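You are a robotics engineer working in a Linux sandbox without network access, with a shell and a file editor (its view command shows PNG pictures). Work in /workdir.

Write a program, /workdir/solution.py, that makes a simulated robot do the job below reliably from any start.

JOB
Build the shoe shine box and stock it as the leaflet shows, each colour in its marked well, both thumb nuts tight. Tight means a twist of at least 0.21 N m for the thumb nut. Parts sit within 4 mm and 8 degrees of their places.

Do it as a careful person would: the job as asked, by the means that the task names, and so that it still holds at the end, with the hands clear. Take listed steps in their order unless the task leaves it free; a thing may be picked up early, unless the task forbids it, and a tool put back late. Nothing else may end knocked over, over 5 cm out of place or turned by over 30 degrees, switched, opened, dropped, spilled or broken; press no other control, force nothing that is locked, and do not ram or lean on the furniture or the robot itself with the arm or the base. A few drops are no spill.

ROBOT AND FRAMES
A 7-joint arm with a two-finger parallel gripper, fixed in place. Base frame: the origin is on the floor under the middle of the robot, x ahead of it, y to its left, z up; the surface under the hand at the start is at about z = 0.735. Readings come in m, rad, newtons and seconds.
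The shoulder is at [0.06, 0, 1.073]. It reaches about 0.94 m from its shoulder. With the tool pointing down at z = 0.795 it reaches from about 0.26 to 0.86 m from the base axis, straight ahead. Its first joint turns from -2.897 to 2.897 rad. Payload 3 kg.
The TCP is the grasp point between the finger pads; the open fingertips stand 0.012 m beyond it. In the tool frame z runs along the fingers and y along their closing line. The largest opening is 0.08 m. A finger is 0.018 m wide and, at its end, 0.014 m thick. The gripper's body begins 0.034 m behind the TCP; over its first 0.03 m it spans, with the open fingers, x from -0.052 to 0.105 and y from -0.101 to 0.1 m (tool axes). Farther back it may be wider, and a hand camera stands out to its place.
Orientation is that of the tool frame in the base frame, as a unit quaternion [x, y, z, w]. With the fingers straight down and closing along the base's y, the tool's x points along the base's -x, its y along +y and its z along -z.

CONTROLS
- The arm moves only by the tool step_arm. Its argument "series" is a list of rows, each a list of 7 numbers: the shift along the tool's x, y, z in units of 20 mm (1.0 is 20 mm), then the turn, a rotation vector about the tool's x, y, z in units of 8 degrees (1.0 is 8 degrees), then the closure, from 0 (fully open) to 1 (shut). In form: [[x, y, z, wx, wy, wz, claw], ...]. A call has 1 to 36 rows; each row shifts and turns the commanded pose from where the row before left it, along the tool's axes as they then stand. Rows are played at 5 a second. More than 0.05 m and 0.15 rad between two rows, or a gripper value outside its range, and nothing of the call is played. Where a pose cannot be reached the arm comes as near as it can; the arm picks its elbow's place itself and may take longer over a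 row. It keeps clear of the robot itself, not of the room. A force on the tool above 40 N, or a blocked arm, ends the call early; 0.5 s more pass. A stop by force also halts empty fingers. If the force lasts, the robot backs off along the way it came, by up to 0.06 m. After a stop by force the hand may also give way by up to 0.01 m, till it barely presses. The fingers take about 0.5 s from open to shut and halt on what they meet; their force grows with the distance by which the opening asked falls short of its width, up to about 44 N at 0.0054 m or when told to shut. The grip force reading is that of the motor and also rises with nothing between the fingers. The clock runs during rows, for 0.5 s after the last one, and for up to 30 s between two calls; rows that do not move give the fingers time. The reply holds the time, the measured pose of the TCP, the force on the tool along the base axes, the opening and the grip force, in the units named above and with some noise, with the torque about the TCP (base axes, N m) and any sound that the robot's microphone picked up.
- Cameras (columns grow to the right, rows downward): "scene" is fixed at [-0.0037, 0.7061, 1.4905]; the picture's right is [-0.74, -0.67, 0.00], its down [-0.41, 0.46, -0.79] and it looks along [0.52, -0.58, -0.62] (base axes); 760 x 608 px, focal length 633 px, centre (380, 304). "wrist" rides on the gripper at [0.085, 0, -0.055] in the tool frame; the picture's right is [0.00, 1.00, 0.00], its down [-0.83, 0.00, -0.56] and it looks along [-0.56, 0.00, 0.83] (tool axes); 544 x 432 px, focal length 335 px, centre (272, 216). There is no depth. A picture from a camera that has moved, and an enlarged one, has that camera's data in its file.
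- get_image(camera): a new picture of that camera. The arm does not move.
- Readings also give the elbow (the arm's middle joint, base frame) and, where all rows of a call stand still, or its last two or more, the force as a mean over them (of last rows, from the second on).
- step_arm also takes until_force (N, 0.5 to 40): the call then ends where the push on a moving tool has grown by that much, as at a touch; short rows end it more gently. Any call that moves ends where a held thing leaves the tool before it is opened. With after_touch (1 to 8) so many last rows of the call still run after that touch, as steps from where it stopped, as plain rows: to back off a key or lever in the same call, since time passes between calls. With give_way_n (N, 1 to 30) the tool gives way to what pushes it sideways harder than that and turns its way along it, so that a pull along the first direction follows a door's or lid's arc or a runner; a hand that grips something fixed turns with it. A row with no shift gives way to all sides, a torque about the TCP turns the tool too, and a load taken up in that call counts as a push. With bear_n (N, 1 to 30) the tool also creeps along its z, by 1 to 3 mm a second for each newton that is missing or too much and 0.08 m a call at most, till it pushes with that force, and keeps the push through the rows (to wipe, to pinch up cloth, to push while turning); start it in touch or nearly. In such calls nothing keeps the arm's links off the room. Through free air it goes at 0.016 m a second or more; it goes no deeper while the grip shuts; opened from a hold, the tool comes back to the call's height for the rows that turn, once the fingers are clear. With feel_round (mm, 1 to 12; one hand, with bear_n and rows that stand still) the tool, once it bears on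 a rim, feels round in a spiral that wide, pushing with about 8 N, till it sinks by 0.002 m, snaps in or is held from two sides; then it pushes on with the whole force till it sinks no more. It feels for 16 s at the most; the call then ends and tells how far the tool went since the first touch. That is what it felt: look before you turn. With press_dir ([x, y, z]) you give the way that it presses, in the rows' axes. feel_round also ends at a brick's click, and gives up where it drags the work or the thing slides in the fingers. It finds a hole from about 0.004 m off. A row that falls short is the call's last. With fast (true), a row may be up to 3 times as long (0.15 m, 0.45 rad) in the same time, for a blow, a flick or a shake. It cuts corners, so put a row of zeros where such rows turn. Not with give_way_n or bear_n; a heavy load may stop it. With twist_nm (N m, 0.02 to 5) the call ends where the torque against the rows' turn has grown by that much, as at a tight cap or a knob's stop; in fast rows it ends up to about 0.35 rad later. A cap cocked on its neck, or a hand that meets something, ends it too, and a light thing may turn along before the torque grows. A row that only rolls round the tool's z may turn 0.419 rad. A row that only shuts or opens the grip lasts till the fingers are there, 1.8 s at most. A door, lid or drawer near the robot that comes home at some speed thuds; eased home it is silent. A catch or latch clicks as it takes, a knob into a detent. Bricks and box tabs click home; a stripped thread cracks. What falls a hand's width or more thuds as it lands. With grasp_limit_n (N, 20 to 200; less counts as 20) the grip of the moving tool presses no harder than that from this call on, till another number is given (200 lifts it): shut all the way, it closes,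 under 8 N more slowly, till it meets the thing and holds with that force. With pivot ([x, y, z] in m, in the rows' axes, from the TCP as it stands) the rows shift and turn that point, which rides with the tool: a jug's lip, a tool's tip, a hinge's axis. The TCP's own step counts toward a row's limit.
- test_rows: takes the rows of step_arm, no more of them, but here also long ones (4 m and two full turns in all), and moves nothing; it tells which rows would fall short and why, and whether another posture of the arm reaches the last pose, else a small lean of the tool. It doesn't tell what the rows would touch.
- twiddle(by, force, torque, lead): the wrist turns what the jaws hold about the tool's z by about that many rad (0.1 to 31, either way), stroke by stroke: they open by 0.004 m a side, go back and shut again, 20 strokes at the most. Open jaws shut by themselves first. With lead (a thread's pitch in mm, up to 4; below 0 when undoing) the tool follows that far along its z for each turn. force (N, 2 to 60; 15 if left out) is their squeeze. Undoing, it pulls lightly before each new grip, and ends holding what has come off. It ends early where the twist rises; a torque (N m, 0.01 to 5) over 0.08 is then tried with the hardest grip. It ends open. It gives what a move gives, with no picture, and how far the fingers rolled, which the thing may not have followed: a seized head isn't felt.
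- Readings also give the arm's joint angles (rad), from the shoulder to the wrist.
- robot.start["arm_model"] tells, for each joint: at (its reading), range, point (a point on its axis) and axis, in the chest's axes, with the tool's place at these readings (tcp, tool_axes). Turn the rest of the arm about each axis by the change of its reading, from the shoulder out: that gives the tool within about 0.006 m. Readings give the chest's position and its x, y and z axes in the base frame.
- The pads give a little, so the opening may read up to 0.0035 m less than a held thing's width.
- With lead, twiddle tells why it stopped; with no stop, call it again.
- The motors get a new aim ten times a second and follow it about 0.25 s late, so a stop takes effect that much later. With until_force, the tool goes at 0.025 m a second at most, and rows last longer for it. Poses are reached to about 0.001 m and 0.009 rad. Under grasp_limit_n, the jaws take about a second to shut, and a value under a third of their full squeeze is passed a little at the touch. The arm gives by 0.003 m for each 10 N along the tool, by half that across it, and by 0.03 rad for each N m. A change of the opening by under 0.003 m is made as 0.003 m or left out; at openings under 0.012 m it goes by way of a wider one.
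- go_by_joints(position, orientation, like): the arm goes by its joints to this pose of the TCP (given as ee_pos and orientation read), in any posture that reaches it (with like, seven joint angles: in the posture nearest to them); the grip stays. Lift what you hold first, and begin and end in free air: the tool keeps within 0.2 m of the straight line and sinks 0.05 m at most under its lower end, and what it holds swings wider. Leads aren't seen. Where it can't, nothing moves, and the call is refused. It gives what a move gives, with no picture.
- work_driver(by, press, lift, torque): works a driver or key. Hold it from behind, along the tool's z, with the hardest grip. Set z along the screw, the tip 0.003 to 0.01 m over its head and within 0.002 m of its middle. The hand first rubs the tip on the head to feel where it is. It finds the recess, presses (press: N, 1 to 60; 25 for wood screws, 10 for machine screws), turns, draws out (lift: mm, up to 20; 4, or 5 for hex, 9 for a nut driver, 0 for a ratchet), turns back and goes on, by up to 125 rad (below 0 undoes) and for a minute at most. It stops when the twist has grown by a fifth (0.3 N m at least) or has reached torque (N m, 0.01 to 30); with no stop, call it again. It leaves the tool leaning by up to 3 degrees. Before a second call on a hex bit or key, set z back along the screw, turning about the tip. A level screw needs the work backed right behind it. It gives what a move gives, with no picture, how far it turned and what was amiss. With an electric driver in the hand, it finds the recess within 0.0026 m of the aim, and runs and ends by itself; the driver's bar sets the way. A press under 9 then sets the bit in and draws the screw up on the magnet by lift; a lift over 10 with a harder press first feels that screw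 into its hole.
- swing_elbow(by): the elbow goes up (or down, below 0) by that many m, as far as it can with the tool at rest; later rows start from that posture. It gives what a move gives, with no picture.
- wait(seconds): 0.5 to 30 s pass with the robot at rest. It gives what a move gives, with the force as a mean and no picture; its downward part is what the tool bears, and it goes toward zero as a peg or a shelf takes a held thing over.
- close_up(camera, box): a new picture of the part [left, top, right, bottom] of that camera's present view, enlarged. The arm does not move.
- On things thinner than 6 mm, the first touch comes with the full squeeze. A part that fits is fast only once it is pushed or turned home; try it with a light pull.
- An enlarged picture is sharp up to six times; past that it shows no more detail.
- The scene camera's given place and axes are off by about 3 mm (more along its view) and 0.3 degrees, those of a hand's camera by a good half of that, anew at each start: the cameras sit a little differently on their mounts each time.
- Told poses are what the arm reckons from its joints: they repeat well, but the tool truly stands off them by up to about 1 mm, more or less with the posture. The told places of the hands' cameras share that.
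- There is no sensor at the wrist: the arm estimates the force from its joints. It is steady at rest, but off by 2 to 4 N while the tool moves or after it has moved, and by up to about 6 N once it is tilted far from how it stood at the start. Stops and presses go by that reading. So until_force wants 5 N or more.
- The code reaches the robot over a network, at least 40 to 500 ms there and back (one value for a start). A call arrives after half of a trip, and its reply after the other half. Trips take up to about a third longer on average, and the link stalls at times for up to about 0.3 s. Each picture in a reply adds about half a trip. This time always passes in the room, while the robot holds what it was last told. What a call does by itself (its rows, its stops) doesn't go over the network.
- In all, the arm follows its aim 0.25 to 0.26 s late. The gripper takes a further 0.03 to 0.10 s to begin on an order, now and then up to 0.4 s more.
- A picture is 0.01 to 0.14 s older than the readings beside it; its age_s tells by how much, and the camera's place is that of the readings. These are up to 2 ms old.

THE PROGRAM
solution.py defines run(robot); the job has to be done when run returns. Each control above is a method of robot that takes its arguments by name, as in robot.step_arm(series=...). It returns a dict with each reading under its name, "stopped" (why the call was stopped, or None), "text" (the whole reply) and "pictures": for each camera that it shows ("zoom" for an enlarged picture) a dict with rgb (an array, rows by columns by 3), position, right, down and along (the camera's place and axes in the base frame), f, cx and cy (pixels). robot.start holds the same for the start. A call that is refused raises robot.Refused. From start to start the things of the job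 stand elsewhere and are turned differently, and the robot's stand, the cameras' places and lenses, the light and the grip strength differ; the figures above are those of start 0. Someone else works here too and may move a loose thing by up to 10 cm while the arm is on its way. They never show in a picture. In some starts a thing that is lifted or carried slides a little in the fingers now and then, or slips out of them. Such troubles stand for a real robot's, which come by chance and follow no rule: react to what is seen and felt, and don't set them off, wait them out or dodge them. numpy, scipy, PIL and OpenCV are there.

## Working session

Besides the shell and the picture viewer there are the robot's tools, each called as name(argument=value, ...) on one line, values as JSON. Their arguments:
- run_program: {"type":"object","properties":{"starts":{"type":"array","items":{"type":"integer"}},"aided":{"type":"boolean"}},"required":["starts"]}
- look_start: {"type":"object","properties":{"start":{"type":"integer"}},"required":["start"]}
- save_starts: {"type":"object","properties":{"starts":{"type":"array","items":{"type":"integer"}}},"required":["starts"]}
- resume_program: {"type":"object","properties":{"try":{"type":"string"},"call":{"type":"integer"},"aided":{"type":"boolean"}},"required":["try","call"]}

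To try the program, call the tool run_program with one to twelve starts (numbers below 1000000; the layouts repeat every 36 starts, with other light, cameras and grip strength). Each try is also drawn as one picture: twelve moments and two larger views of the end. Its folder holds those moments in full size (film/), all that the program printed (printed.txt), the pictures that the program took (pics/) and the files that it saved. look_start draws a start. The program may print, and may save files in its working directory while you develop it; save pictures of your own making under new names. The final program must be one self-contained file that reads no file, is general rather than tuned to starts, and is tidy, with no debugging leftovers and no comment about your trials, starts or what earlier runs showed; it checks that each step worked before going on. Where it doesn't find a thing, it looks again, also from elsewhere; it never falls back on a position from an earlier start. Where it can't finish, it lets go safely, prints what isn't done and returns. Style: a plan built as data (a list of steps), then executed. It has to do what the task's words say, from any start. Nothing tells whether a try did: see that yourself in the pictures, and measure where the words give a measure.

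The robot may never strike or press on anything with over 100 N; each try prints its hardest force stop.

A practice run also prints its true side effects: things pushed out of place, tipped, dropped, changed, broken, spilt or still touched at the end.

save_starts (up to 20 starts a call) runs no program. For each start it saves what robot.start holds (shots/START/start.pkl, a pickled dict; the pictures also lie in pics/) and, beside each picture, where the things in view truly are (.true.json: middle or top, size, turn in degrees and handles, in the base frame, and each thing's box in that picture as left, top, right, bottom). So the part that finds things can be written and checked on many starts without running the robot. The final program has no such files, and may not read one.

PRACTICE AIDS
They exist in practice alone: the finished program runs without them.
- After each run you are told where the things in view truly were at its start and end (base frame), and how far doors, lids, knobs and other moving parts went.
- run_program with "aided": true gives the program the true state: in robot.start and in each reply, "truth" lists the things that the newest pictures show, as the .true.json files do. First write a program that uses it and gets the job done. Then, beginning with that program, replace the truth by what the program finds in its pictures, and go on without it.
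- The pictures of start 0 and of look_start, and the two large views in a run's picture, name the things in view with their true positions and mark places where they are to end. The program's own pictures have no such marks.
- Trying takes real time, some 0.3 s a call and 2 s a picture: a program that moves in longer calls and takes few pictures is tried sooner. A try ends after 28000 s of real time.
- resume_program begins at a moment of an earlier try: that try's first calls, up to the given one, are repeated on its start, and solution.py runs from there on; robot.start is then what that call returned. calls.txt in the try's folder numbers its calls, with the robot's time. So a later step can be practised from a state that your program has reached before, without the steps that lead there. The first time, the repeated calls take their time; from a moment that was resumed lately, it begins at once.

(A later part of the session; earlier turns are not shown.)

```bash
cd /workdir && cat src/g_plan.py
```

```text
# ---------------------------------------------------------------------------------------------- planning

HIGH = TABLE + 0.19
SLACK = 3.5 * MM


def hand_points(gap):
    """Points of the hand in the tool's frame, and the room that each one takes."""
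    rows = [np.column_stack([carry(T, shape.skin), np.full(len(shape.skin), 0 if shape is FINGER else 2 * MM)])
            for shape, T in [*hand_pieces(pose(), gap), (CAMERA, pose())]]
    wrist = np.array([(0, 0, -150, 48), (0, -58, -135, 40), (0, 55, -122, 18)]) * MM
    return np.concatenate([*rows, wrist])


def part_points(shape):
    return np.column_stack([shape.skin[::3], np.zeros(len(shape.skin[::3]))])


def clearance(poses, spheres, solids, floor=TABLE, within=0.012):
    """For each pose, the least distance of its spheres (x, y, z, radius) from the floor and the solids (shape, pose)."""
    form, poses = poses.shape[:-2], poses.reshape(-1, 4, 4)
    least = np.zeros(len(poses))
    for first in range(0, len(poses), 200):
        some = poses[first:first + 200].astype(np.float32)
        x, y, z = (some[:, i, :3] @ spheres[:, :3].T.astype(np.float32) + some[:, i, 3:] for i in range(3))
        room = np.minimum(z - floor - spheres[:, 3], within)
        reach = (spheres[:, 3] + within).astype(np.float32)
        for shape, T in solids:
            corners = carry(T, shape.corners).astype(np.float32)
            low, high = corners.min(0), corners.max(0)
            at = np.nonzero((z < high[2] + reach) & (x > low[0] - reach) & (x < high[0] + reach)
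                            & (y > low[1] - reach) & (y < high[1] + reach))
            points, radii = carry(inverse(T), np.column_stack([x[at], y[at], z[at]])), spheres[at[1], 3]
            for group in (radii < 5 * MM, radii >= 5 * MM):
                if group.any():
                    where = at[0][group], at[1][group]
                    room[where] = np.minimum(room[where], shape.distance(points[group], within + radii[group].max()) - radii[group])
        least[first:first + 200] = room.min(1)
    return least.reshape(form)


def in_the_way(things, poses, spheres, margin=2 * MM):
    return [thing for thing in things if clearance(poses, spheres, [thing.solid], 0).min() < margin]


def arm_balls(chain, q):
    """The centres of balls, 52 mm in radius, that fill the wrist and the forearm."""
    tools, joints, axes = chain.forward(q)
    back = axes[:, 4] * np.sign((axes[:, 4] * (joints[:, 3] - joints[:, 4])).sum(1, keepdims=True))
    spots = np.array([(0, -20), (0, 30), (0, 78), (60, 68), (120, 45), (130, -5), (190, 0), (250, 0)]) * MM
    forearm = joints[:, None, 4] + spots @ np.stack([back, axes[:, 5]], 1)
    return np.concatenate([carry(tools, np.outer((-0.19, -0.245), Z)), forearm], 1)


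def arm_clearance(chain, q, solids):
    """The least distance of the forearm and the wrist from the table and the solids."""
    return clearance(pose(arm_balls(chain, q)), np.array([[0, 0, 0, 0.052]]), solids, within=0.04).min(1)


def way_up(tools):
    """The direction in which the open fingers leave what they straddle: upwards, and backwards too if they lean far."""
    closing, along = tools[..., :3, 1], tools[..., :3, 2]
    return unit(Z - closing * closing[..., 2:] - 0.6 * along * (along[..., 2:] > -0.68))


def rise(tools, spheres, least):
    """How far each tool has to rise for its spheres to pass over everything."""
    lowest = (tools[..., 2, :3] @ spheres[:, :3].T - spheres[:, 3]).min(-1) + tools[..., 2, 3]
    return np.maximum(HIGH - lowest, least)


def stances(chain, tools, gap, solids, lift):
    """The cost of standing at each tool pose, having come down from lift above it."""
    form, tools = tools.shape[:-2], tools.reshape(-1, 4, 4)
    costs = np.full(len(tools), np.inf)
    ok = np.flatnonzero((tools[:, 2, 2] < -0.3) & (np.abs(tools[:, 2, 1]) < 0.65))
    room = clearance(tools[ok], hand_points(gap), solids)
    ok, room = ok[room > 0.8 * MM], room[room > 0.8 * MM]
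    if len(ok):
        q, joints = chain.postures(tools[ok])
        ok, room, q, joints = (v[joints > 0.05] for v in (ok, room, q, joints))
    if len(ok):
        above, reached = chain.solve(shifted(tools[ok], lift * way_up(tools[ok])), q, 12)
        joints, camera_low = np.minimum(joints, chain.room(above)), np.minimum(np.arcsin(tools[ok, 2, 0]), 0)
        cost = (3 * np.maximum(1 - room / (6 * MM), 0) ** 2 + 0.4 * (1 - room / 0.012) + 5 * np.maximum(1 - joints / 0.45, 0) ** 2
                + 0.03 * (q[:, 6] ** 2 + q[:, 4] ** 2) + 1 + tools[ok, 2, 2] + 2 * camera_low ** 2)
        costs[ok] = np.where(reached & (joints > 0.05) & (arm_clearance(chain, q, solids) > 5 * MM), cost, np.inf)
    return costs.reshape(form)


def pickings(chain, tools, gap, solids):
    """The same for taking a thing, which the camera has to see from above."""
    costs, sighted = np.full(tools.shape[:-2], np.inf), tools[..., 2, 0] > -0.45
    costs[sighted] = stances(chain, tools[sighted], gap, solids, 0.19)
    return costs


def column(tool):
    """The tool poses on the ways to and from this one, with open fingers and with a load."""
    return shifted(tool, np.concatenate([np.outer(np.array([0, 8, 18, 32, 50, 75, 110]) * MM, way) for way in (way_up(tool), Z)]))


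def column_clear(tool, gap, solids):
    return clearance(column(tool), hand_points(gap), solids).min() > 0.5 * MM


def placements(chain, span, hold, goals, solids, drops):
    """The cost of each hold (first axis) for putting the part at each goal, with the tool poses and drops for it."""
    tools = goals @ hold[:, None]
    costs, chosen = np.full(tools.shape[:2], np.inf), np.zeros(tools.shape[:2])
    for drop in drops:
        todo = costs > 2
        cost = stances(chain, shifted(tools[todo], drop * Z), span + 2 * SLACK, solids, 0.17) + drop / (5 * MM)
        chosen[todo] = np.where(cost < costs[todo], drop, chosen[todo])
        costs[todo] = np.minimum(cost, costs[todo])
    return costs, shifted(tools, chosen[..., None] * Z), chosen


def best_placement(costs, tools, span, solids):
    for index in np.argsort(costs)[:12]:
        if np.isfinite(costs[index]) and column_clear(tools[index], span + 2 * SLACK, solids):
            return index
    return None


# Goals are poses for a part, with their costs, the drops from which it may be let go and the grips that may bring it there.
Goals = namedtuple("Goals", "poses costs drops grips")
Move = namedtuple("Move", "cost tool end gap hold grips")


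def usable_grips(kind, goals, low=-1, high=20):
    """Of the holds with costs from low to high, those that clear the part itself and point down at some goal."""
    for width, span, holds, costs in goals.grips:
        usable = (costs > low) & (costs <= high) & ((goals.poses @ holds[:, None])[..., 2, 2].min(1) < -0.3)
        usable[usable] = clearance(holds[usable], hand_points(span + 2 * SLACK), [(kind.shape, pose())], -1) > 1.5 * MM
        if usable.any():
            yield Grips(width, span, holds[usable], costs[usable])


def best_move(chain, kind, T, grips, goals, solids, bound):
    """The cheapest move below the bound, by one of these grips, that takes a part from T to one of the goals; or None."""
    _, span, holds, hold_costs = grips
    tools, gaps = T @ kind.twins @ holds[:, None], np.minimum(span + 2 * np.array([7 * MM, SLACK]), OPEN)
    options = np.array([pickings(chain, tools, gap, solids) + extra for gap, extra in zip(gaps, (0, 1.5))])
    live = np.flatnonzero(options.min((0, 2)) + hold_costs < bound)
    if len(live) == 0:
        return None
    costs, ends, _ = placements(chain, span, holds[live], goals.poses, solids, goals.drops)
    costs += goals.costs
    totals = options[:, live] + (costs.min(1) + hold_costs[live])[:, None]
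    for index in np.argsort(totals, axis=None)[:40]:
        narrow, row, turned = np.unravel_index(index, totals.shape)
        tool = tools[live[row], turned]
        if totals.flat[index] >= bound:
            break
        end = best_placement(costs[row], ends[row], span, solids) if column_clear(tool, gaps[narrow], solids) else None
        if end is not None:
            return Move(totals.flat[index], tool, ends[row, end], gaps[narrow], holds[live[row]], grips)
    return None


def plan_pick(chain, kind, T, goals, solids):
    """The best way to take a part at T so that it can be put at one of the goals, or None. Cheap holds are weighed first."""
    best, limits = None, (-1, 1.3, 2.5, 4, 5.5, 20)
    for low, high in zip(limits, limits[1:]):
        for grips in usable_grips(kind, goals, low, high):
            best = best_move(chain, kind, T, grips, goals, solids, best.cost if best else 99) or best
        if best and best.cost < high + 1.2:
            break
    return best


def free_motions(kind, T, motions, solids):
    """The first of the motions, as far as the part at T has room for them."""
    room = clearance(shifted(np.array([pose(), *motions]) @ T, 2 * MM * Z), part_points(kind.shape), solids, 0, 2 * MM)
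    return motions[np.minimum.accumulate(room[1:]) > min(room[0], 0) - 0.5 * MM]


def turns_about(hub, angles):
    return pose(hub) @ spin(angles) @ pose(-hub)


def shoves(kind, T):
    """The ways to push a part from T: the level motions that it goes through, the spot that is pushed and the first direction."""
    axis, centre = 2 if kind.round else 0, place(T, kind.shape.middle)
    yaw, length = heading(T[:3, axis]), np.ptp(kind.shape.corners[:, axis]) * np.hypot(*T[:2, axis])
    for way in level(yaw + around(4 if length > 0.05 else 8)):
        yield pose(np.outer(np.arange(0.008, 0.125, 0.008), way)), centre, way
    for end, sense in itertools.product((1, -1), repeat=2) if length > 0.05 and not kind.round else ():
        spot, hub = centre + np.outer((0.4, -0.3), end * length * level(yaw))
        yield turns_about(hub, sense * np.arange(0.008, 0.125, 0.008) / (0.7 * length)), spot, level(yaw + end * sense * np.pi / 2)


def stroke(chain, kind, T, shove, gap, solids):
    """The tool poses for as much of a shove as there is room for: first the start, then one for each motion.

    Both fingers push if the gap is shut, or else one of them.
    """
    (motions, spot, way), hand, part = shove, hand_points(gap), [(kind.shape, T)]
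    motions, skin = free_motions(kind, T, motions, solids), carry(T, kind.shape.skin) - spot
    skin = skin[np.abs(skin @ np.cross(Z, way)) < 0.01]
    if len(motions) == 0 or len(skin) == 0:
        return []
    rear = skin[skin @ way < (skin @ way).min() + 4 * MM]
    swing, lean, height, side = grid(around(32), np.array([0, 12, -12, 22, 32]) * DEG, (0.1, 0.5), (1, -1) if gap else (0,))
    axes = tool_axes(heading(way) + swing, lean)
    tips = carry(pose(R=axes), box((-9, 9), (-7, 7) if gap else (-14, 14), (12,)) * MM)
    lift = np.maximum(rear[:, 2].min() + height * np.ptp(rear[:, 2]), TABLE + 2 * MM - spot[2]) - tips[..., 2].min(1)
    starts = pose(spot + np.outer((skin @ way).min() - (tips @ way).max(1), way) + np.outer(lift, Z), axes)
    starts = starts @ pose(np.outer(side * (gap / 2 + 7 * MM), Y))
    ok = np.flatnonzero(clearance(starts, hand[::7], solids, within=MM) > -2 * MM)
    starts = shifted(starts[ok, None], np.outer(np.arange(1, -14, -1.5) * MM, way))
    apart = clearance(starts, hand[hand[:, 3] == 0][::2], part, 0, 4 * MM) > 2.5 * MM
    starts = starts[np.arange(len(ok)), apart.argmax(1)]
    costs = stances(chain, starts, gap, solids + part, 0.19) + (np.abs(np.sin(2 * swing)) + 2 * np.abs(lean) + height)[ok]
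    starts, costs = (v[np.argsort(costs)[:min(np.isfinite(costs).sum(), 40)]] for v in (starts, costs))
    tracks = shifted(starts[:, None], carry(np.array([pose(), *motions]), spot[None])[:, 0] - spot)
    tracks[:, 1:, :3, 3] += 3 * MM * (motions[:, :3, :3] @ way)
    free = np.minimum.accumulate(clearance(tracks, hand[::2], solids, within=2 * MM), 1) > MM
    for best in np.argsort(costs - free.sum(1))[:8]:
        track = tracks[best, free[best]]
        q, joints = chain.postures(track)
        track = track[np.logical_and.accumulate((joints > 0.05) & (arm_clearance(chain, q, solids) > 5 * MM))]
        if len(track) > 1 and column_clear(track[0], gap, solids + part) and column_clear(track[-1], gap, solids):
            return track
    return []


def grip_room(kind, T, goals, solids):
    """A function that tells, for poses to which a part at T may be slid, how much room the hand has to take it there."""
    options = []
    for _, span, holds, costs in usable_grips(kind, goals):
        hand, holds = hand_points(span + 3 * SLACK)[::3], (kind.twins @ holds[:, None]).reshape(-1, 4, 4)
        tools = T @ holds
        ok = (tools[:, 2, 2] < -0.6) & (tools[:, 2, 0] > -0.3) & (np.abs(tools[:, 2, 1]) < 0.14)
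        ok[ok] = clearance(tools[ok], hand, []) > 0.8 * MM
        if ok.any():
            apart = leaders(carry(tools[ok], np.array([0 * Z, 0.1 * X, 0.1 * Y])), tools[ok, 2, 0] / 2 - tools[ok, 2, 2], 0.025, 16)
            options.append((holds[ok][apart], hand))
    return lambda poses: np.max([np.full(len(poses), -1.0), *[clearance(poses[:, None] @ holds, hand, solids, 0).max(1)
                                                              for holds, hand in options]], 0)


# A push follows its track of tool poses with the fingers at a gap. With a track of one pose it is a snatch: the fingers shut there.
Push = namedtuple("Push", "track gap end")


def plan_snatch(chain, kind, T, solids):
    """The best way to take a lying stick with the fingers askew, so that it turns in them as they shut; or None."""
    if kind not in (BOTTLES, DAUBERS) or abs(T[2, 2]) > 0.4:
        return None
    (foot, _), (top, length), yaw = kind.shape.profile[0], kind.shape.profile[-1], heading(T[:3, 2])
    spots, skews = grid(np.linspace(0.26, 0.68, 7) * length, np.outer((30, 42, 50, 55, 59), (DEG, -DEG)).ravel())
    hubs = carry(T, np.outer(spots, Z))
    turns = [turns_about(hub, np.linspace(0, skew, 6)) for hub, skew in zip(hubs, skews)]
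    touches = np.outer((foot, top), np.abs(np.tan(skews))) + 9 * MM / np.cos(skews)
    costs = skews ** 2 + np.maximum(touches + 4 * MM - [spots, length - spots], 0).sum(0) / (2 * MM)
    costs -= [0.6 * len(free_motions(kind, T, some, solids)) for some in turns]
    way, flip, lean, roll, side, sink = grid(range(len(spots)), (0, np.pi), np.array([0, 10, -10, 20]) * DEG, np.array([0, 6, -6]) * DEG,
                                             np.array([0, 4, -4]) * MM, np.array([7, 4]) * MM)
    heights = np.maximum(-sink, TABLE + 2.5 * MM - hubs[way, 2]) + (12 * np.cos(lean) + 9 * np.abs(np.sin(lean))) * MM
    offsets, others = np.outer(side, level(yaw + np.pi / 2)), solids + [(kind.shape, T)]
    tools = pose(hubs[way] + offsets + np.outer(heights, Z), tool_axes(yaw + skews[way] + flip, lean)) @ spin(roll, X)
    costs = costs[way] + stances(chain, tools, OPEN, others, 0.19) + 60 * np.abs(side) + 4 * np.abs(roll) - 200 * sink
    best = best_placement(costs, tools, OPEN - 2 * SLACK, others)
    return None if best is None else Push(tools[[best]], OPEN, shifted(turns[way[best]][-1] @ T, offsets[best]))


def pushes(chain, kind, T, solids):
    """Every push from T, of every length; an open finger is tried where the shut ones don't get far."""
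    for shove in shoves(kind, T):
        track, gap = stroke(chain, kind, T, shove, 0, solids), 0
        if len(track) < 6:
            track, gap = max((track, 0), (stroke(chain, kind, T, shove, OPEN, solids), OPEN), key=lambda pair: len(pair[0]))
        yield from (Push(track[:n + 1], gap, shove[0][n - 1] @ T) for n in range(1, len(track)))


def plan_push(chain, kind, T, goals, solids):
    """A snatch, or the first of up to three pushes after which a part at T can be taken, or else has more room; or None."""
    room_at = grip_room(kind, T, goals, solids)
    front, fallback = [[]], (room_at(T[None])[0] + 2 * MM, None)
    for _ in range(3):
        for done in front[:5]:
            snatch = plan_snatch(chain, kind, done[-1].end if done else T, solids)
            if snatch:
                return [*done, snatch][0]
        series = [[*done, push] for done in front for push in pushes(chain, kind, done[-1].end if done else T, solids)]
        if not series:
            break
        ends = np.array([some[-1].end for some in series])
        rooms = room_at(ends)
        merits = rooms - 0.25 * MM * np.array([sum(len(push.track) for push in some) for some in series])
        marks = carry(ends, np.array([kind.shape.low, kind.shape.high]))
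        for best in leaders(marks, np.where(rooms > MM, merits, -np.inf), 0.015, 8):
            if plan_pick(chain, kind, ends[best], goals, solids):
                return series[best][0]
        fallback = max(fallback, (merits.max(), series[merits.argmax()][0]), key=lambda pair: pair[0])
        front = [series[i] for i in leaders(marks, merits, 0.02, 12)]
    return fallback[1]


def route(chain, start, goal, spheres, solids, floor):
    """Postures that lead from start to goal, raised and drawn in as far as needed to pass everything."""
    best = None
    for shoulder, elbow in ((0, 0), (0.12, 0), (0.3, 0.15), (0.3, 0), (0.5, 0.4), (0.55, 0.1), (0.8, 0.7)):
        offset = np.array([0, -shoulder, 0, elbow, 0, 0, 0])
        stops = np.clip([start, start + offset, goal + offset, goal] if shoulder else [start, goal], chain.low + 0.02, chain.high - 0.02)
        path = np.concatenate([np.linspace(a, b, 3 + int(np.abs(b - a).max() / 0.06)) for a, b in zip(stops, stops[1:])])
        room = np.minimum(clearance(chain.forward(path)[0], spheres, solids, floor, 0.03), arm_clearance(chain, path, solids))
        margin = room.min() - min(0.025, 0.8 * room[0], 0.8 * room[-1], room[0] - MM, room[-1] - MM)
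        if best is None or margin > best[0]:
            best = margin, stops
        if margin >= 0:
            break
    if best[0] < -0.015:
        raise Trouble("there is no clear way for the arm")
    return [q for a, b in zip(best[1], best[1][1:]) for q in legs(chain, a, b)]


def legs(chain, a, b):
    """Splits a move of the joints till each leg keeps the tool near a straight line."""
    points = chain.forward(np.linspace(a, b, 9))[0][:, :3, 3]
    off = points - np.linspace(points[0], points[-1], 9)
    if np.linalg.norm(off, axis=1).max() < 0.1 and points[:, 2].min() > points[[0, -1], 2].min() - 0.03:
        return [b]
    return legs(chain, a, (a + b) / 2) + legs(chain, (a + b) / 2, b)
```

```bash
cd /workdir && cat src/h_scene.py
```

```text
# ---------------------------------------------------------------------------------------------- keeping track

# Places to look at, as (x, y) in the base's frame, swing from the line of the arm and slant, in degrees.
RACK_SIGHTS = [(-0.37, 0, 0, 30), (-0.37, 0, 40, 12), (-0.37, 0, -55, 15)]
STOCK_SIGHTS = [(0.3, 0, -45, 30), (0.33, 0.12, 0, 25), (0.33, -0.1, 0, 5), (0.35, 0, 45, 25), (0.2, 0.1, 20, 10)]
BASE_SIGHTS = [(0, 0, 90, 30), (0, 0, 0, 5), (0, 0, 0, 45), (0, 0, -90, 30)]
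REVIEW_SIGHTS = [(0, 0, 60, 15), (0, 0, -60, 15)]
SURE = 0.45
PILE = 0.155


class Scene:
    """What is known of the table and of the hand's load, and the moves through free air to learn more."""

    def __init__(self, arm, things):
        self.arm, self.things = arm, things
        self.fixtures, self.marks = {}, {}
        self.held = self.in_hand = self.as_taken = self.grips = None
        self.floor = TABLE + 0.27
        self.first_picture = arm.robot.start["pictures"]["wrist"]
        self.lens = self.told_lens = inverse(arm.tool) @ camera_pose(self.first_picture)

    @property
    def base(self):
        return self.fixtures[BASE]

    @property
    def load(self):
        return self.arm.tool @ self.in_hand

    def standing(self, *without):
        return [thing for thing in self.things if thing.pose is not None and thing is not self.held and thing not in without]

    def loose(self, *without):
        return [thing for thing in self.standing(*without) if thing.step is None]

    def solids(self, *without):
        return [(shape, T) for shape, T in self.fixtures.items() if shape not in without] + [t.solid for t in self.standing(*without)]

    def blockers(self, *without):
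        """What may hide things from the camera, the hand's load included."""
        load = [(self.held.kind.shape, self.load)] if self.held and self.held not in without else []
        return [(shape, T) for shape, T in self.solids(*without) if shape not in (RACK, TRAY, LEAFLET)] + load

    def spheres(self):
        load = np.zeros((0, 3)) if self.held is None else carry(self.in_hand, self.held.kind.shape.skin[::3])
        return np.concatenate([hand_points(self.arm.gap), np.column_stack([load, np.zeros(len(load))])])

    def lying_on(self, shape, T, *without):
        """The loose things that the shape would meet if it were lifted from the pose T."""
        return in_the_way(self.loose(*without), shifted(T, np.outer(np.arange(0.01, 0.1, 0.008), Z)), part_points(shape), -3 * MM)

    def on_tray(self, thing):
        """Poses on the emptiest spots of the tray, upright or lying, with their costs."""
        shape, shoulder = thing.kind.shape, self.arm.chain.shoulder
        spots = carry(self.fixtures[TRAY], box(np.linspace(-90, 90, 7), (-125, -100, -75, -50, -25, 105, 125), (8,)) * MM)
        room = clearance(pose(spots), np.array([[0, 0, 0.03, 0]]), self.solids(thing, TRAY), 0, 0.12)
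        costs = 25 * (0.12 - room) + 6 * np.abs(np.linalg.norm((spots - shoulder)[:, :2], axis=1) - 0.55)
        costs += 2.0 * (np.linalg.norm(spots - thing.centre, axis=1) < 0.05) + 3 * (not thing.kind.round)
        yaws = spin(heading(self.fixtures[TRAY][:3, 0]) + around(8))
        lying = [(T @ spin(tilt * DEG, Y), tilt / 22) for T in yaws for tilt in thing.kind.lying]
        attitudes = [(pose(), 0), *lying] if thing.kind.round else [(T, 0) for T in yaws]
        for spot in leaders(spots[:, None], -costs, 0.07, 3):
            for T, cost in attitudes:
                yield shifted(T, spots[spot] - place(T, shape.middle) * (1, 1, 0) - carry(T, shape.corners)[:, 2].min() * Z), costs[spot] + cost

    def resting_places(self, thing, away=0.0):
        """The free poses, on the tray or in the rack and this far away, in which the thing may be set aside, and their costs."""
        shape = thing.kind.shape
        places = list(self.on_tray(thing)) if TRAY in self.fixtures else []
        if RACK in self.fixtures:
            places += [(T, 0) for T in in_rack(shape, self.fixtures[RACK])] + [(T, 4) for T in on_end_in_rack(shape, self.fixtures[RACK])]
        others = self.solids(thing, RACK)
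        free = [(T, cost) for T, cost in places if clearance(shifted(T, 4 * MM * Z), part_points(shape), others, 0) > 3 * MM]
        free = [(T, cost + 4 * sum(np.abs(T - U)[:, 2:].max() < 0.03 for U in thing.rests))
                for T, cost in free if np.linalg.norm(place(T, shape.middle) - thing.centre) >= away]
        if not free:
            raise Trouble(f"there is no room to set the {thing} aside")
        return (np.array(part) for part in zip(*free))

    def resting_goals(self, thing, then=None, away=0.0):
        """The resting places as goals; if other goals are to follow, those from which one move leads there, or None."""
        kind, (poses, costs) = thing.kind, self.resting_places(thing, away)
        if then:
            moves = [plan_pick(self.arm.chain, kind, T, then, self.solids(thing)) for T in poses]
            costs = costs + [move.cost if move else np.inf for move in moves]
        useful, spins = np.isfinite(costs), spin(around(8 if kind.round else 1))
        if not useful.any():
            return None
        costs = np.repeat(costs[useful] - costs.min(), len(spins))
        return Goals((poses[useful, None] @ spins).reshape(-1, 4, 4), costs, (0,), [*kind.grips, *kind.spare_grips])

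    def stages(self, thing, goals):
        """The goals, then the resting places that are one, two and three moves short of them."""
        for _ in range(4):
            yield goals
            goals = self.resting_goals(thing, goals)
            if goals is None:
                return

    # Moving

    def rise(self):
        """Lifts the hand till it and its load pass over everything."""
        way = Z if self.held else way_up(self.arm.aim)
        lift = rise(self.arm.aim, self.spheres(), 0) / way[2]
        if lift > 3 * MM:
            self.check(self.arm.move(shifted(self.arm.aim, lift * way)))

    def travel(self, q):
        for stop in route(self.arm.chain, self.arm.q, q, self.spheres(), self.solids(), self.floor):
            self.check(self.arm.jump(stop))

    def lose(self, thing, near):
        thing.pose, thing.near, thing.step = None, near, None

    def miss(self, thing):
        """Notes that the thing is not where it was taken to be."""
        thing.misses.append(thing.centre)
        self.lose(thing, thing.centre if thing.near is None else thing.near)

    def check(self, stopped=None):
        """Raises if the load has gone or a move was stopped."""
        if self.held and self.arm.gap < self.grips.width - 5.5 * MM:
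            thing, self.held = self.held, None
            ends = np.array([place(T @ self.in_hand, thing.kind.shape.middle) for T in (self.arm.before, self.arm.tool)])
            self.lose(thing, ends.mean(0))
            thing.guesses = [T for T in thing.guesses if np.abs(place(T, thing.kind.shape.middle) - ends)[:, :2].max() < 0.03]
            raise Trouble(f"the {thing} has left the fingers")
        if stopped:
            raise Trouble(f"the arm was stopped: {stopped}")

    # Looking

    def picture(self, points=None):
        """A view from where the hand stands, enlarged on the points if there are any."""
        arm, box = self.arm, None
        if points is not None:
            size = np.array(self.first_picture["rgb"].shape[1::-1])
            pixels = np.clip(View(self.first_picture, arm.tool, arm.gap, self.lens).project(points), 0, size)
            share = np.clip((np.ptp(pixels, axis=0) / size).max(), 0.2, 1)
            corner = np.clip((pixels.min(0) + pixels.max(0) - share * size) / 2, 0, (1 - share) * size)
            box = [int(v) for v in (*corner, *(corner + share * size))] if share < 0.85 else None
        reply = arm.robot.close_up(camera="wrist", box=box) if box else arm.robot.get_image(camera="wrist")
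        picture = reply["pictures"]["zoom" if box else "wrist"]
        arm.retrim((camera_pose(picture) @ inverse(self.told_lens))[:3, :3])
        return View(picture, arm.tool, arm.gap, self.lens)

    def gaze(self, target, swing, slant, distance, points=None):
        """The view of a target from about this swing, slant (degrees) and distance, in a list; none if out of reach."""
        chain = self.arm.chain
        farther, share, more = grid((0, 0.05, 0.12), (1, 0.7, 0.4), (0, 10, -10, 20, 30))
        axes = tool_axes(heading(target - chain.shoulder) + share * swing * DEG, (slant + more) * DEG)
        tools = pose(target, axes @ turn(np.pi / 2 * Z)) @ pose(np.outer(-distance - farther, Z)) @ inverse(self.lens)
        q, room = chain.postures(tools)
        free = (room > 0.08) & (clearance(tools, self.spheres(), self.solids(), self.floor, 0.03) > 0.02)
        free &= arm_clearance(chain, q, self.solids()) > 0.035
        if not free.any():
            return []
        self.travel(q[np.where(free, 20 * farther + 3 * (1 - share) + np.abs(more) / 15, np.inf).argmin()])
        self.arm.pause()
        return [self.picture(points)]

    def tour(self, sights, distance=0.42):
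        return [view for x, y, *angles in sights for view in self.gaze(place(self.base, (x, y, 0.025)), *angles, distance)]

    def find_flat(self, shape, survey, **search):
        """The best fit of a shape that lies level, either way round."""
        poses = [T @ spin(angle) for T in survey.by_outline(shape, **search) for angle in (0, np.pi)]
        return max((fit(shape, T, survey.views, [8, 8, 0, 0, 0, 3], reaches=(8, 5, 3)) for T in poses), key=lambda f: f.quality)

    def find_base(self):
        """Sweeps the table ever more widely till the base shows, and returns the views."""
        shoulder, views = self.arm.chain.shoulder, []
        ahead = heading(self.arm.tool[:3, 3] - shoulder)
        for swings in ((0, -40, 40), (20, -20), (65, -65), (90, -90)):
            for swing in swings:
                views += self.gaze(np.append((shoulder + 0.58 * level(ahead + swing * DEG))[:2], TABLE), 0, 20, 0.58)
            found = self.find_flat(BASE, Survey(views), count=3)
            if found.quality > SURE:
                self.fixtures[BASE] = found.pose
                return views
        raise Trouble("the base is nowhere to be seen")

    def find_leaflet(self, views):
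        """The leaflet stands in the way behind the base; the hand keeps high unless it is found."""
        attitudes = turn(np.outer(heading(self.base[:3, 0]) + np.linspace(-0.6, 0.6, 9), Z))
        spots = carry(self.base, box(np.linspace(-0.3, 0.3, 11), np.linspace(0.12, 0.42, 6), (0.05,)))
        poses, _ = Survey(views, 0).by_paint(Look(LEAFLET_FOOT, attitudes, (0, 0, 1)), "white", spots, 5)
        found = max((fit(LEAFLET, T, views, [8, 8, 0, 0, 0, 3], reaches=(8, 5, 3)) for T in poses), key=lambda f: f.quality)
        if found.quality > SURE:
            self.fixtures[LEAFLET], self.floor = found.pose, HIGH - 0.03

    def read_marks(self, steps, views):
        """Notes for each of the steps, all of one kind, the paint that its well is marked with."""
        paints = [thing.paint for thing in self.things if thing.kind is steps[0].kind]
        shown = np.zeros((len(steps), len(paints)))
        for view in views:
            maps = paint_maps(view)[1]
            for row, step in enumerate(steps):
                points = carry(self.base, step.mark)
                pixels = view.project(points[view.shows(points, self.blockers(BASE))])[None]
                shown[row] += [sample(maps[paint], pixels).sum() if pixels.size else 0 for paint in paints]
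        for row, column in zip(*linear_sum_assignment(shown / (shown.sum(1, keepdims=True) + 500), maximize=True)):
            self.marks[steps[row]] = paints[column]

    def hints(self, kind):
        """The poses in which the rack or a well would hold a part of this kind."""
        wells = [step.seat(self) for step in self.marks if step.kind is kind]
        return [*wells, *(in_rack(kind.shape, self.fixtures[RACK]) if RACK in self.fixtures else ())]

    def identify(self, survey, things):
        identify(survey, [t for t in things if t.pose is None], self.solids(RACK, TRAY), self.hints)

    def explore(self, plan):
        """Finds the base, learns how the camera sits, and finds everything else."""
        self.check(self.arm.move(shifted(self.arm.aim, max(TABLE + 0.41 - self.arm.aim[2, 3], 0) * Z)))
        sweep = self.find_base()
        rack, stock = self.tour(RACK_SIGHTS), self.tour(STOCK_SIGHTS)
        self.find_leaflet(sweep + stock[-1:] + rack[:1])
        near = self.tour(BASE_SIGHTS, 0.3)
        found, mount = calibrate(self.base, sweep + rack + stock + near, [])
        self.fixtures[BASE], self.lens = found.pose, self.lens @ mount
        rack, stock = Survey(rack), Survey(stock)
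        tray = self.find_flat(TRAY, stock, avoid=[self.base], count=3)
        rest = self.find_flat(REST, rack, heights=[0.018], avoid=[self.base])
        if tray.quality > SURE:
            self.fixtures[TRAY] = tray.pose
        if rest.quality > SURE:
            self.fixtures[RACK] = next(t for t in self.things if t.kind is RESTS).pose = rest.pose
        for survey, is_round in ((rack, False), (stock, True)):
            self.identify(survey, [t for t in self.things if t.kind.round == is_round])
        for kind in dict.fromkeys(step.kind for step in plan if step.mark is not None):
            self.read_marks([step for step in plan if step.kind is kind], near)

    def search(self, thing):
        """Looks round where the thing was last, then all over the table, and yields whenever it has a pose to try."""
        if thing.pose is not None:
            yield
        while thing.guesses:
            thing.pose = thing.guesses.pop()
            yield
        places = [] if thing.near is None else [np.append(thing.near[:2], TABLE + 0.02)]
        places += list(carry(self.base, box((0.3, 0.5, 0, -0.36), (0.12, -0.12), (0.02,))))
        for target in sorted(places, key=lambda p: np.linalg.norm(p - places[0])):
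            views = [view for angles in ((-60, 22), (0, 12), (60, 22)) for view in self.gaze(target, *angles, 0.4)]
            for survey in [Survey(views, PILE)] * 2 if views else ():
                self.identify(survey, self.things)
                if thing.pose is None:
                    break
                yield

    # Measuring

    def refit(self, thing, views, millimetres=3, degrees=5):
        return fit(thing.kind.shape, thing.pose, views, thing.kind.leeway(millimetres, degrees), self.blockers(thing), (4, 2.5, 1.5, 1.5))

    def locate(self, thing, views):
        """The best fit near the thing's pose. The nearest one stands unless one round it is better."""
        kind, blockers, found = thing.kind, self.blockers(thing), self.refit(thing, views)
        starts = kind.neighbours(thing.pose)
        if kind.panel and len(views) > 1:
            covers, _ = Survey(views, PILE).by_cover(kind.plate, thing.paint, thing.centre[None], 4, blockers)
            starts += [U for T in covers for U in kind.lookalikes(T)]
        for _ in range(3):
            other = best_fit(kind.shape, starts, views, kind.leeway(4, 6), blockers)
            other = fit(kind.shape, other.pose, views, kind.leeway(1, 1), blockers, (1.5,))
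            if other.weight < found.weight + (0.01 if kind.panel else 0.025):
                break
            found, starts = other, kind.neighbours(other.pose)
        return found._replace(pose=kind.upright(found.pose))

    def surroundings(self, thing, margin):
        shape = thing.kind.shape
        return carry(thing.pose, box(*np.transpose([shape.low - margin, shape.high + margin])))

    def inspect(self, thing):
        """Measures a thing from two sides, or three if it isn't upright, and searches for it if it has gone."""
        for _ in self.search(thing):
            sights = [(-50, 25), (50, 25)] if thing.pose[2, 2] > 0.99 else [(-55, 22), (0, 45), (55, 22)]
            distance, points = 0.3 if thing.kind.round else 0.36, self.surroundings(thing, 0.04)
            views = [view for angles in sights for view in self.gaze(thing.centre, *angles, distance, points)]
            found = self.locate(thing, views) if views else None
            others = [t.solid for t in self.standing(thing)]
            if found and found.quality > thing.kind.sure and overlap(thing.kind.shape, found.pose, others) < 0.2:
                thing.pose, thing.guesses = found.pose, []
                if angle_between(thing.pose[:3, 2], Z) < 3 * DEG:
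                    thing.pose = pose(thing.pose[:3, 3], tip_onto(thing.pose[:3, 2], Z) @ thing.pose[:3, :3])
                    thing.pose = self.refit(thing, views, 1, 0).pose
                return views
            self.miss(thing)
        raise Trouble(f"the {thing} is nowhere to be seen")

    def set_base(self, T):
        """What is in the base goes along with it."""
        change = T @ inverse(self.base)
        self.fixtures[BASE] = T
        for thing in self.things:
            if thing.step:
                thing.pose = change @ thing.pose

    def refit_base(self, views):
        """Measures the base anew, and finds it again if it has been moved; returns whether enough of it showed."""
        found = fit(BASE, self.base, views, [2, 2, 2, 0.1, 0.1, 0.5], self.blockers(BASE), (3, 2, 1.2))
        if found.count <= 60:
            return False
        farther = fit(BASE, self.base, views, [5, 5, 1, 0.1, 0.1, 2], self.blockers(BASE), (8, 5, 3, 2, 1.2))
        found = farther if farther.quality > found.quality + 0.03 else found
        if found.quality < SURE:
            self.rise()
            views = self.tour(BASE_SIGHTS)
            poses = [T @ spin(np.pi * (T[:3, 0] @ self.base[:3, 0] < 0)) for T in Survey(views).by_outline(BASE, count=8)]
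            for T in poses:
                self.set_base(T)
                again = fit(BASE, T, views, [8, 8, 0, 0, 0, 3], self.blockers(BASE), (8, 5, 3))
                found = max(found, again, key=lambda f: f.quality)
            self.set_base(found.pose)
            raise Trouble("the base was not where it had been")
        self.set_base(found.pose)
        return True

    def refit_load(self, views, margin=0.05):
        """Measures how the held thing sits in the fingers, taking it to have slid or swung only if that fits better by the margin."""
        kind, tool = self.held.kind, self.arm.tool
        up = unit(Z - tool[:3, 1] * tool[2, 1])
        pinch = pose(place(tool, 4 * MM * Z), np.column_stack([np.cross(tool[:3, 1], up), tool[:3, 1], up]))
        steady, loose = ([2, 0.7, 0.05, 0.3, 0.2, 0], [3, 0.7, 4, 0.3, 5, 0]) if kind.round else (
            [0.05, 0.7, 0.05, 0, 0.03, 0.1], [0.25, 0.7, 4, 0, 5, 0.1])
        fits = [fit(kind.shape, T, views, steady, (), (3, 2, 1.5, 1), inverse(T) @ pinch) for T in (tool @ self.as_taken, self.load)]
        found = max(fits, key=lambda f: f.quality)
        starts, centre = [found.pose], inverse(found.pose) @ pinch
        if found.quality < kind.sure + 0.2:
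            sink, swing = grid(np.array([0, 4, 8, 13]) * MM, np.array([0, 5, -5, 11, -11, 19, -19, 30, -30]) * DEG)
            starts = pinch @ pose(np.outer(-sink, Z)) @ spin(swing, Y) @ inverse(centre)
        slid = best_fit(kind.shape, starts, views, loose, (), centre)
        if slid.quality > found.quality + margin:
            found = slid
        self.in_hand = inverse(tool) @ found.pose
        return found
```

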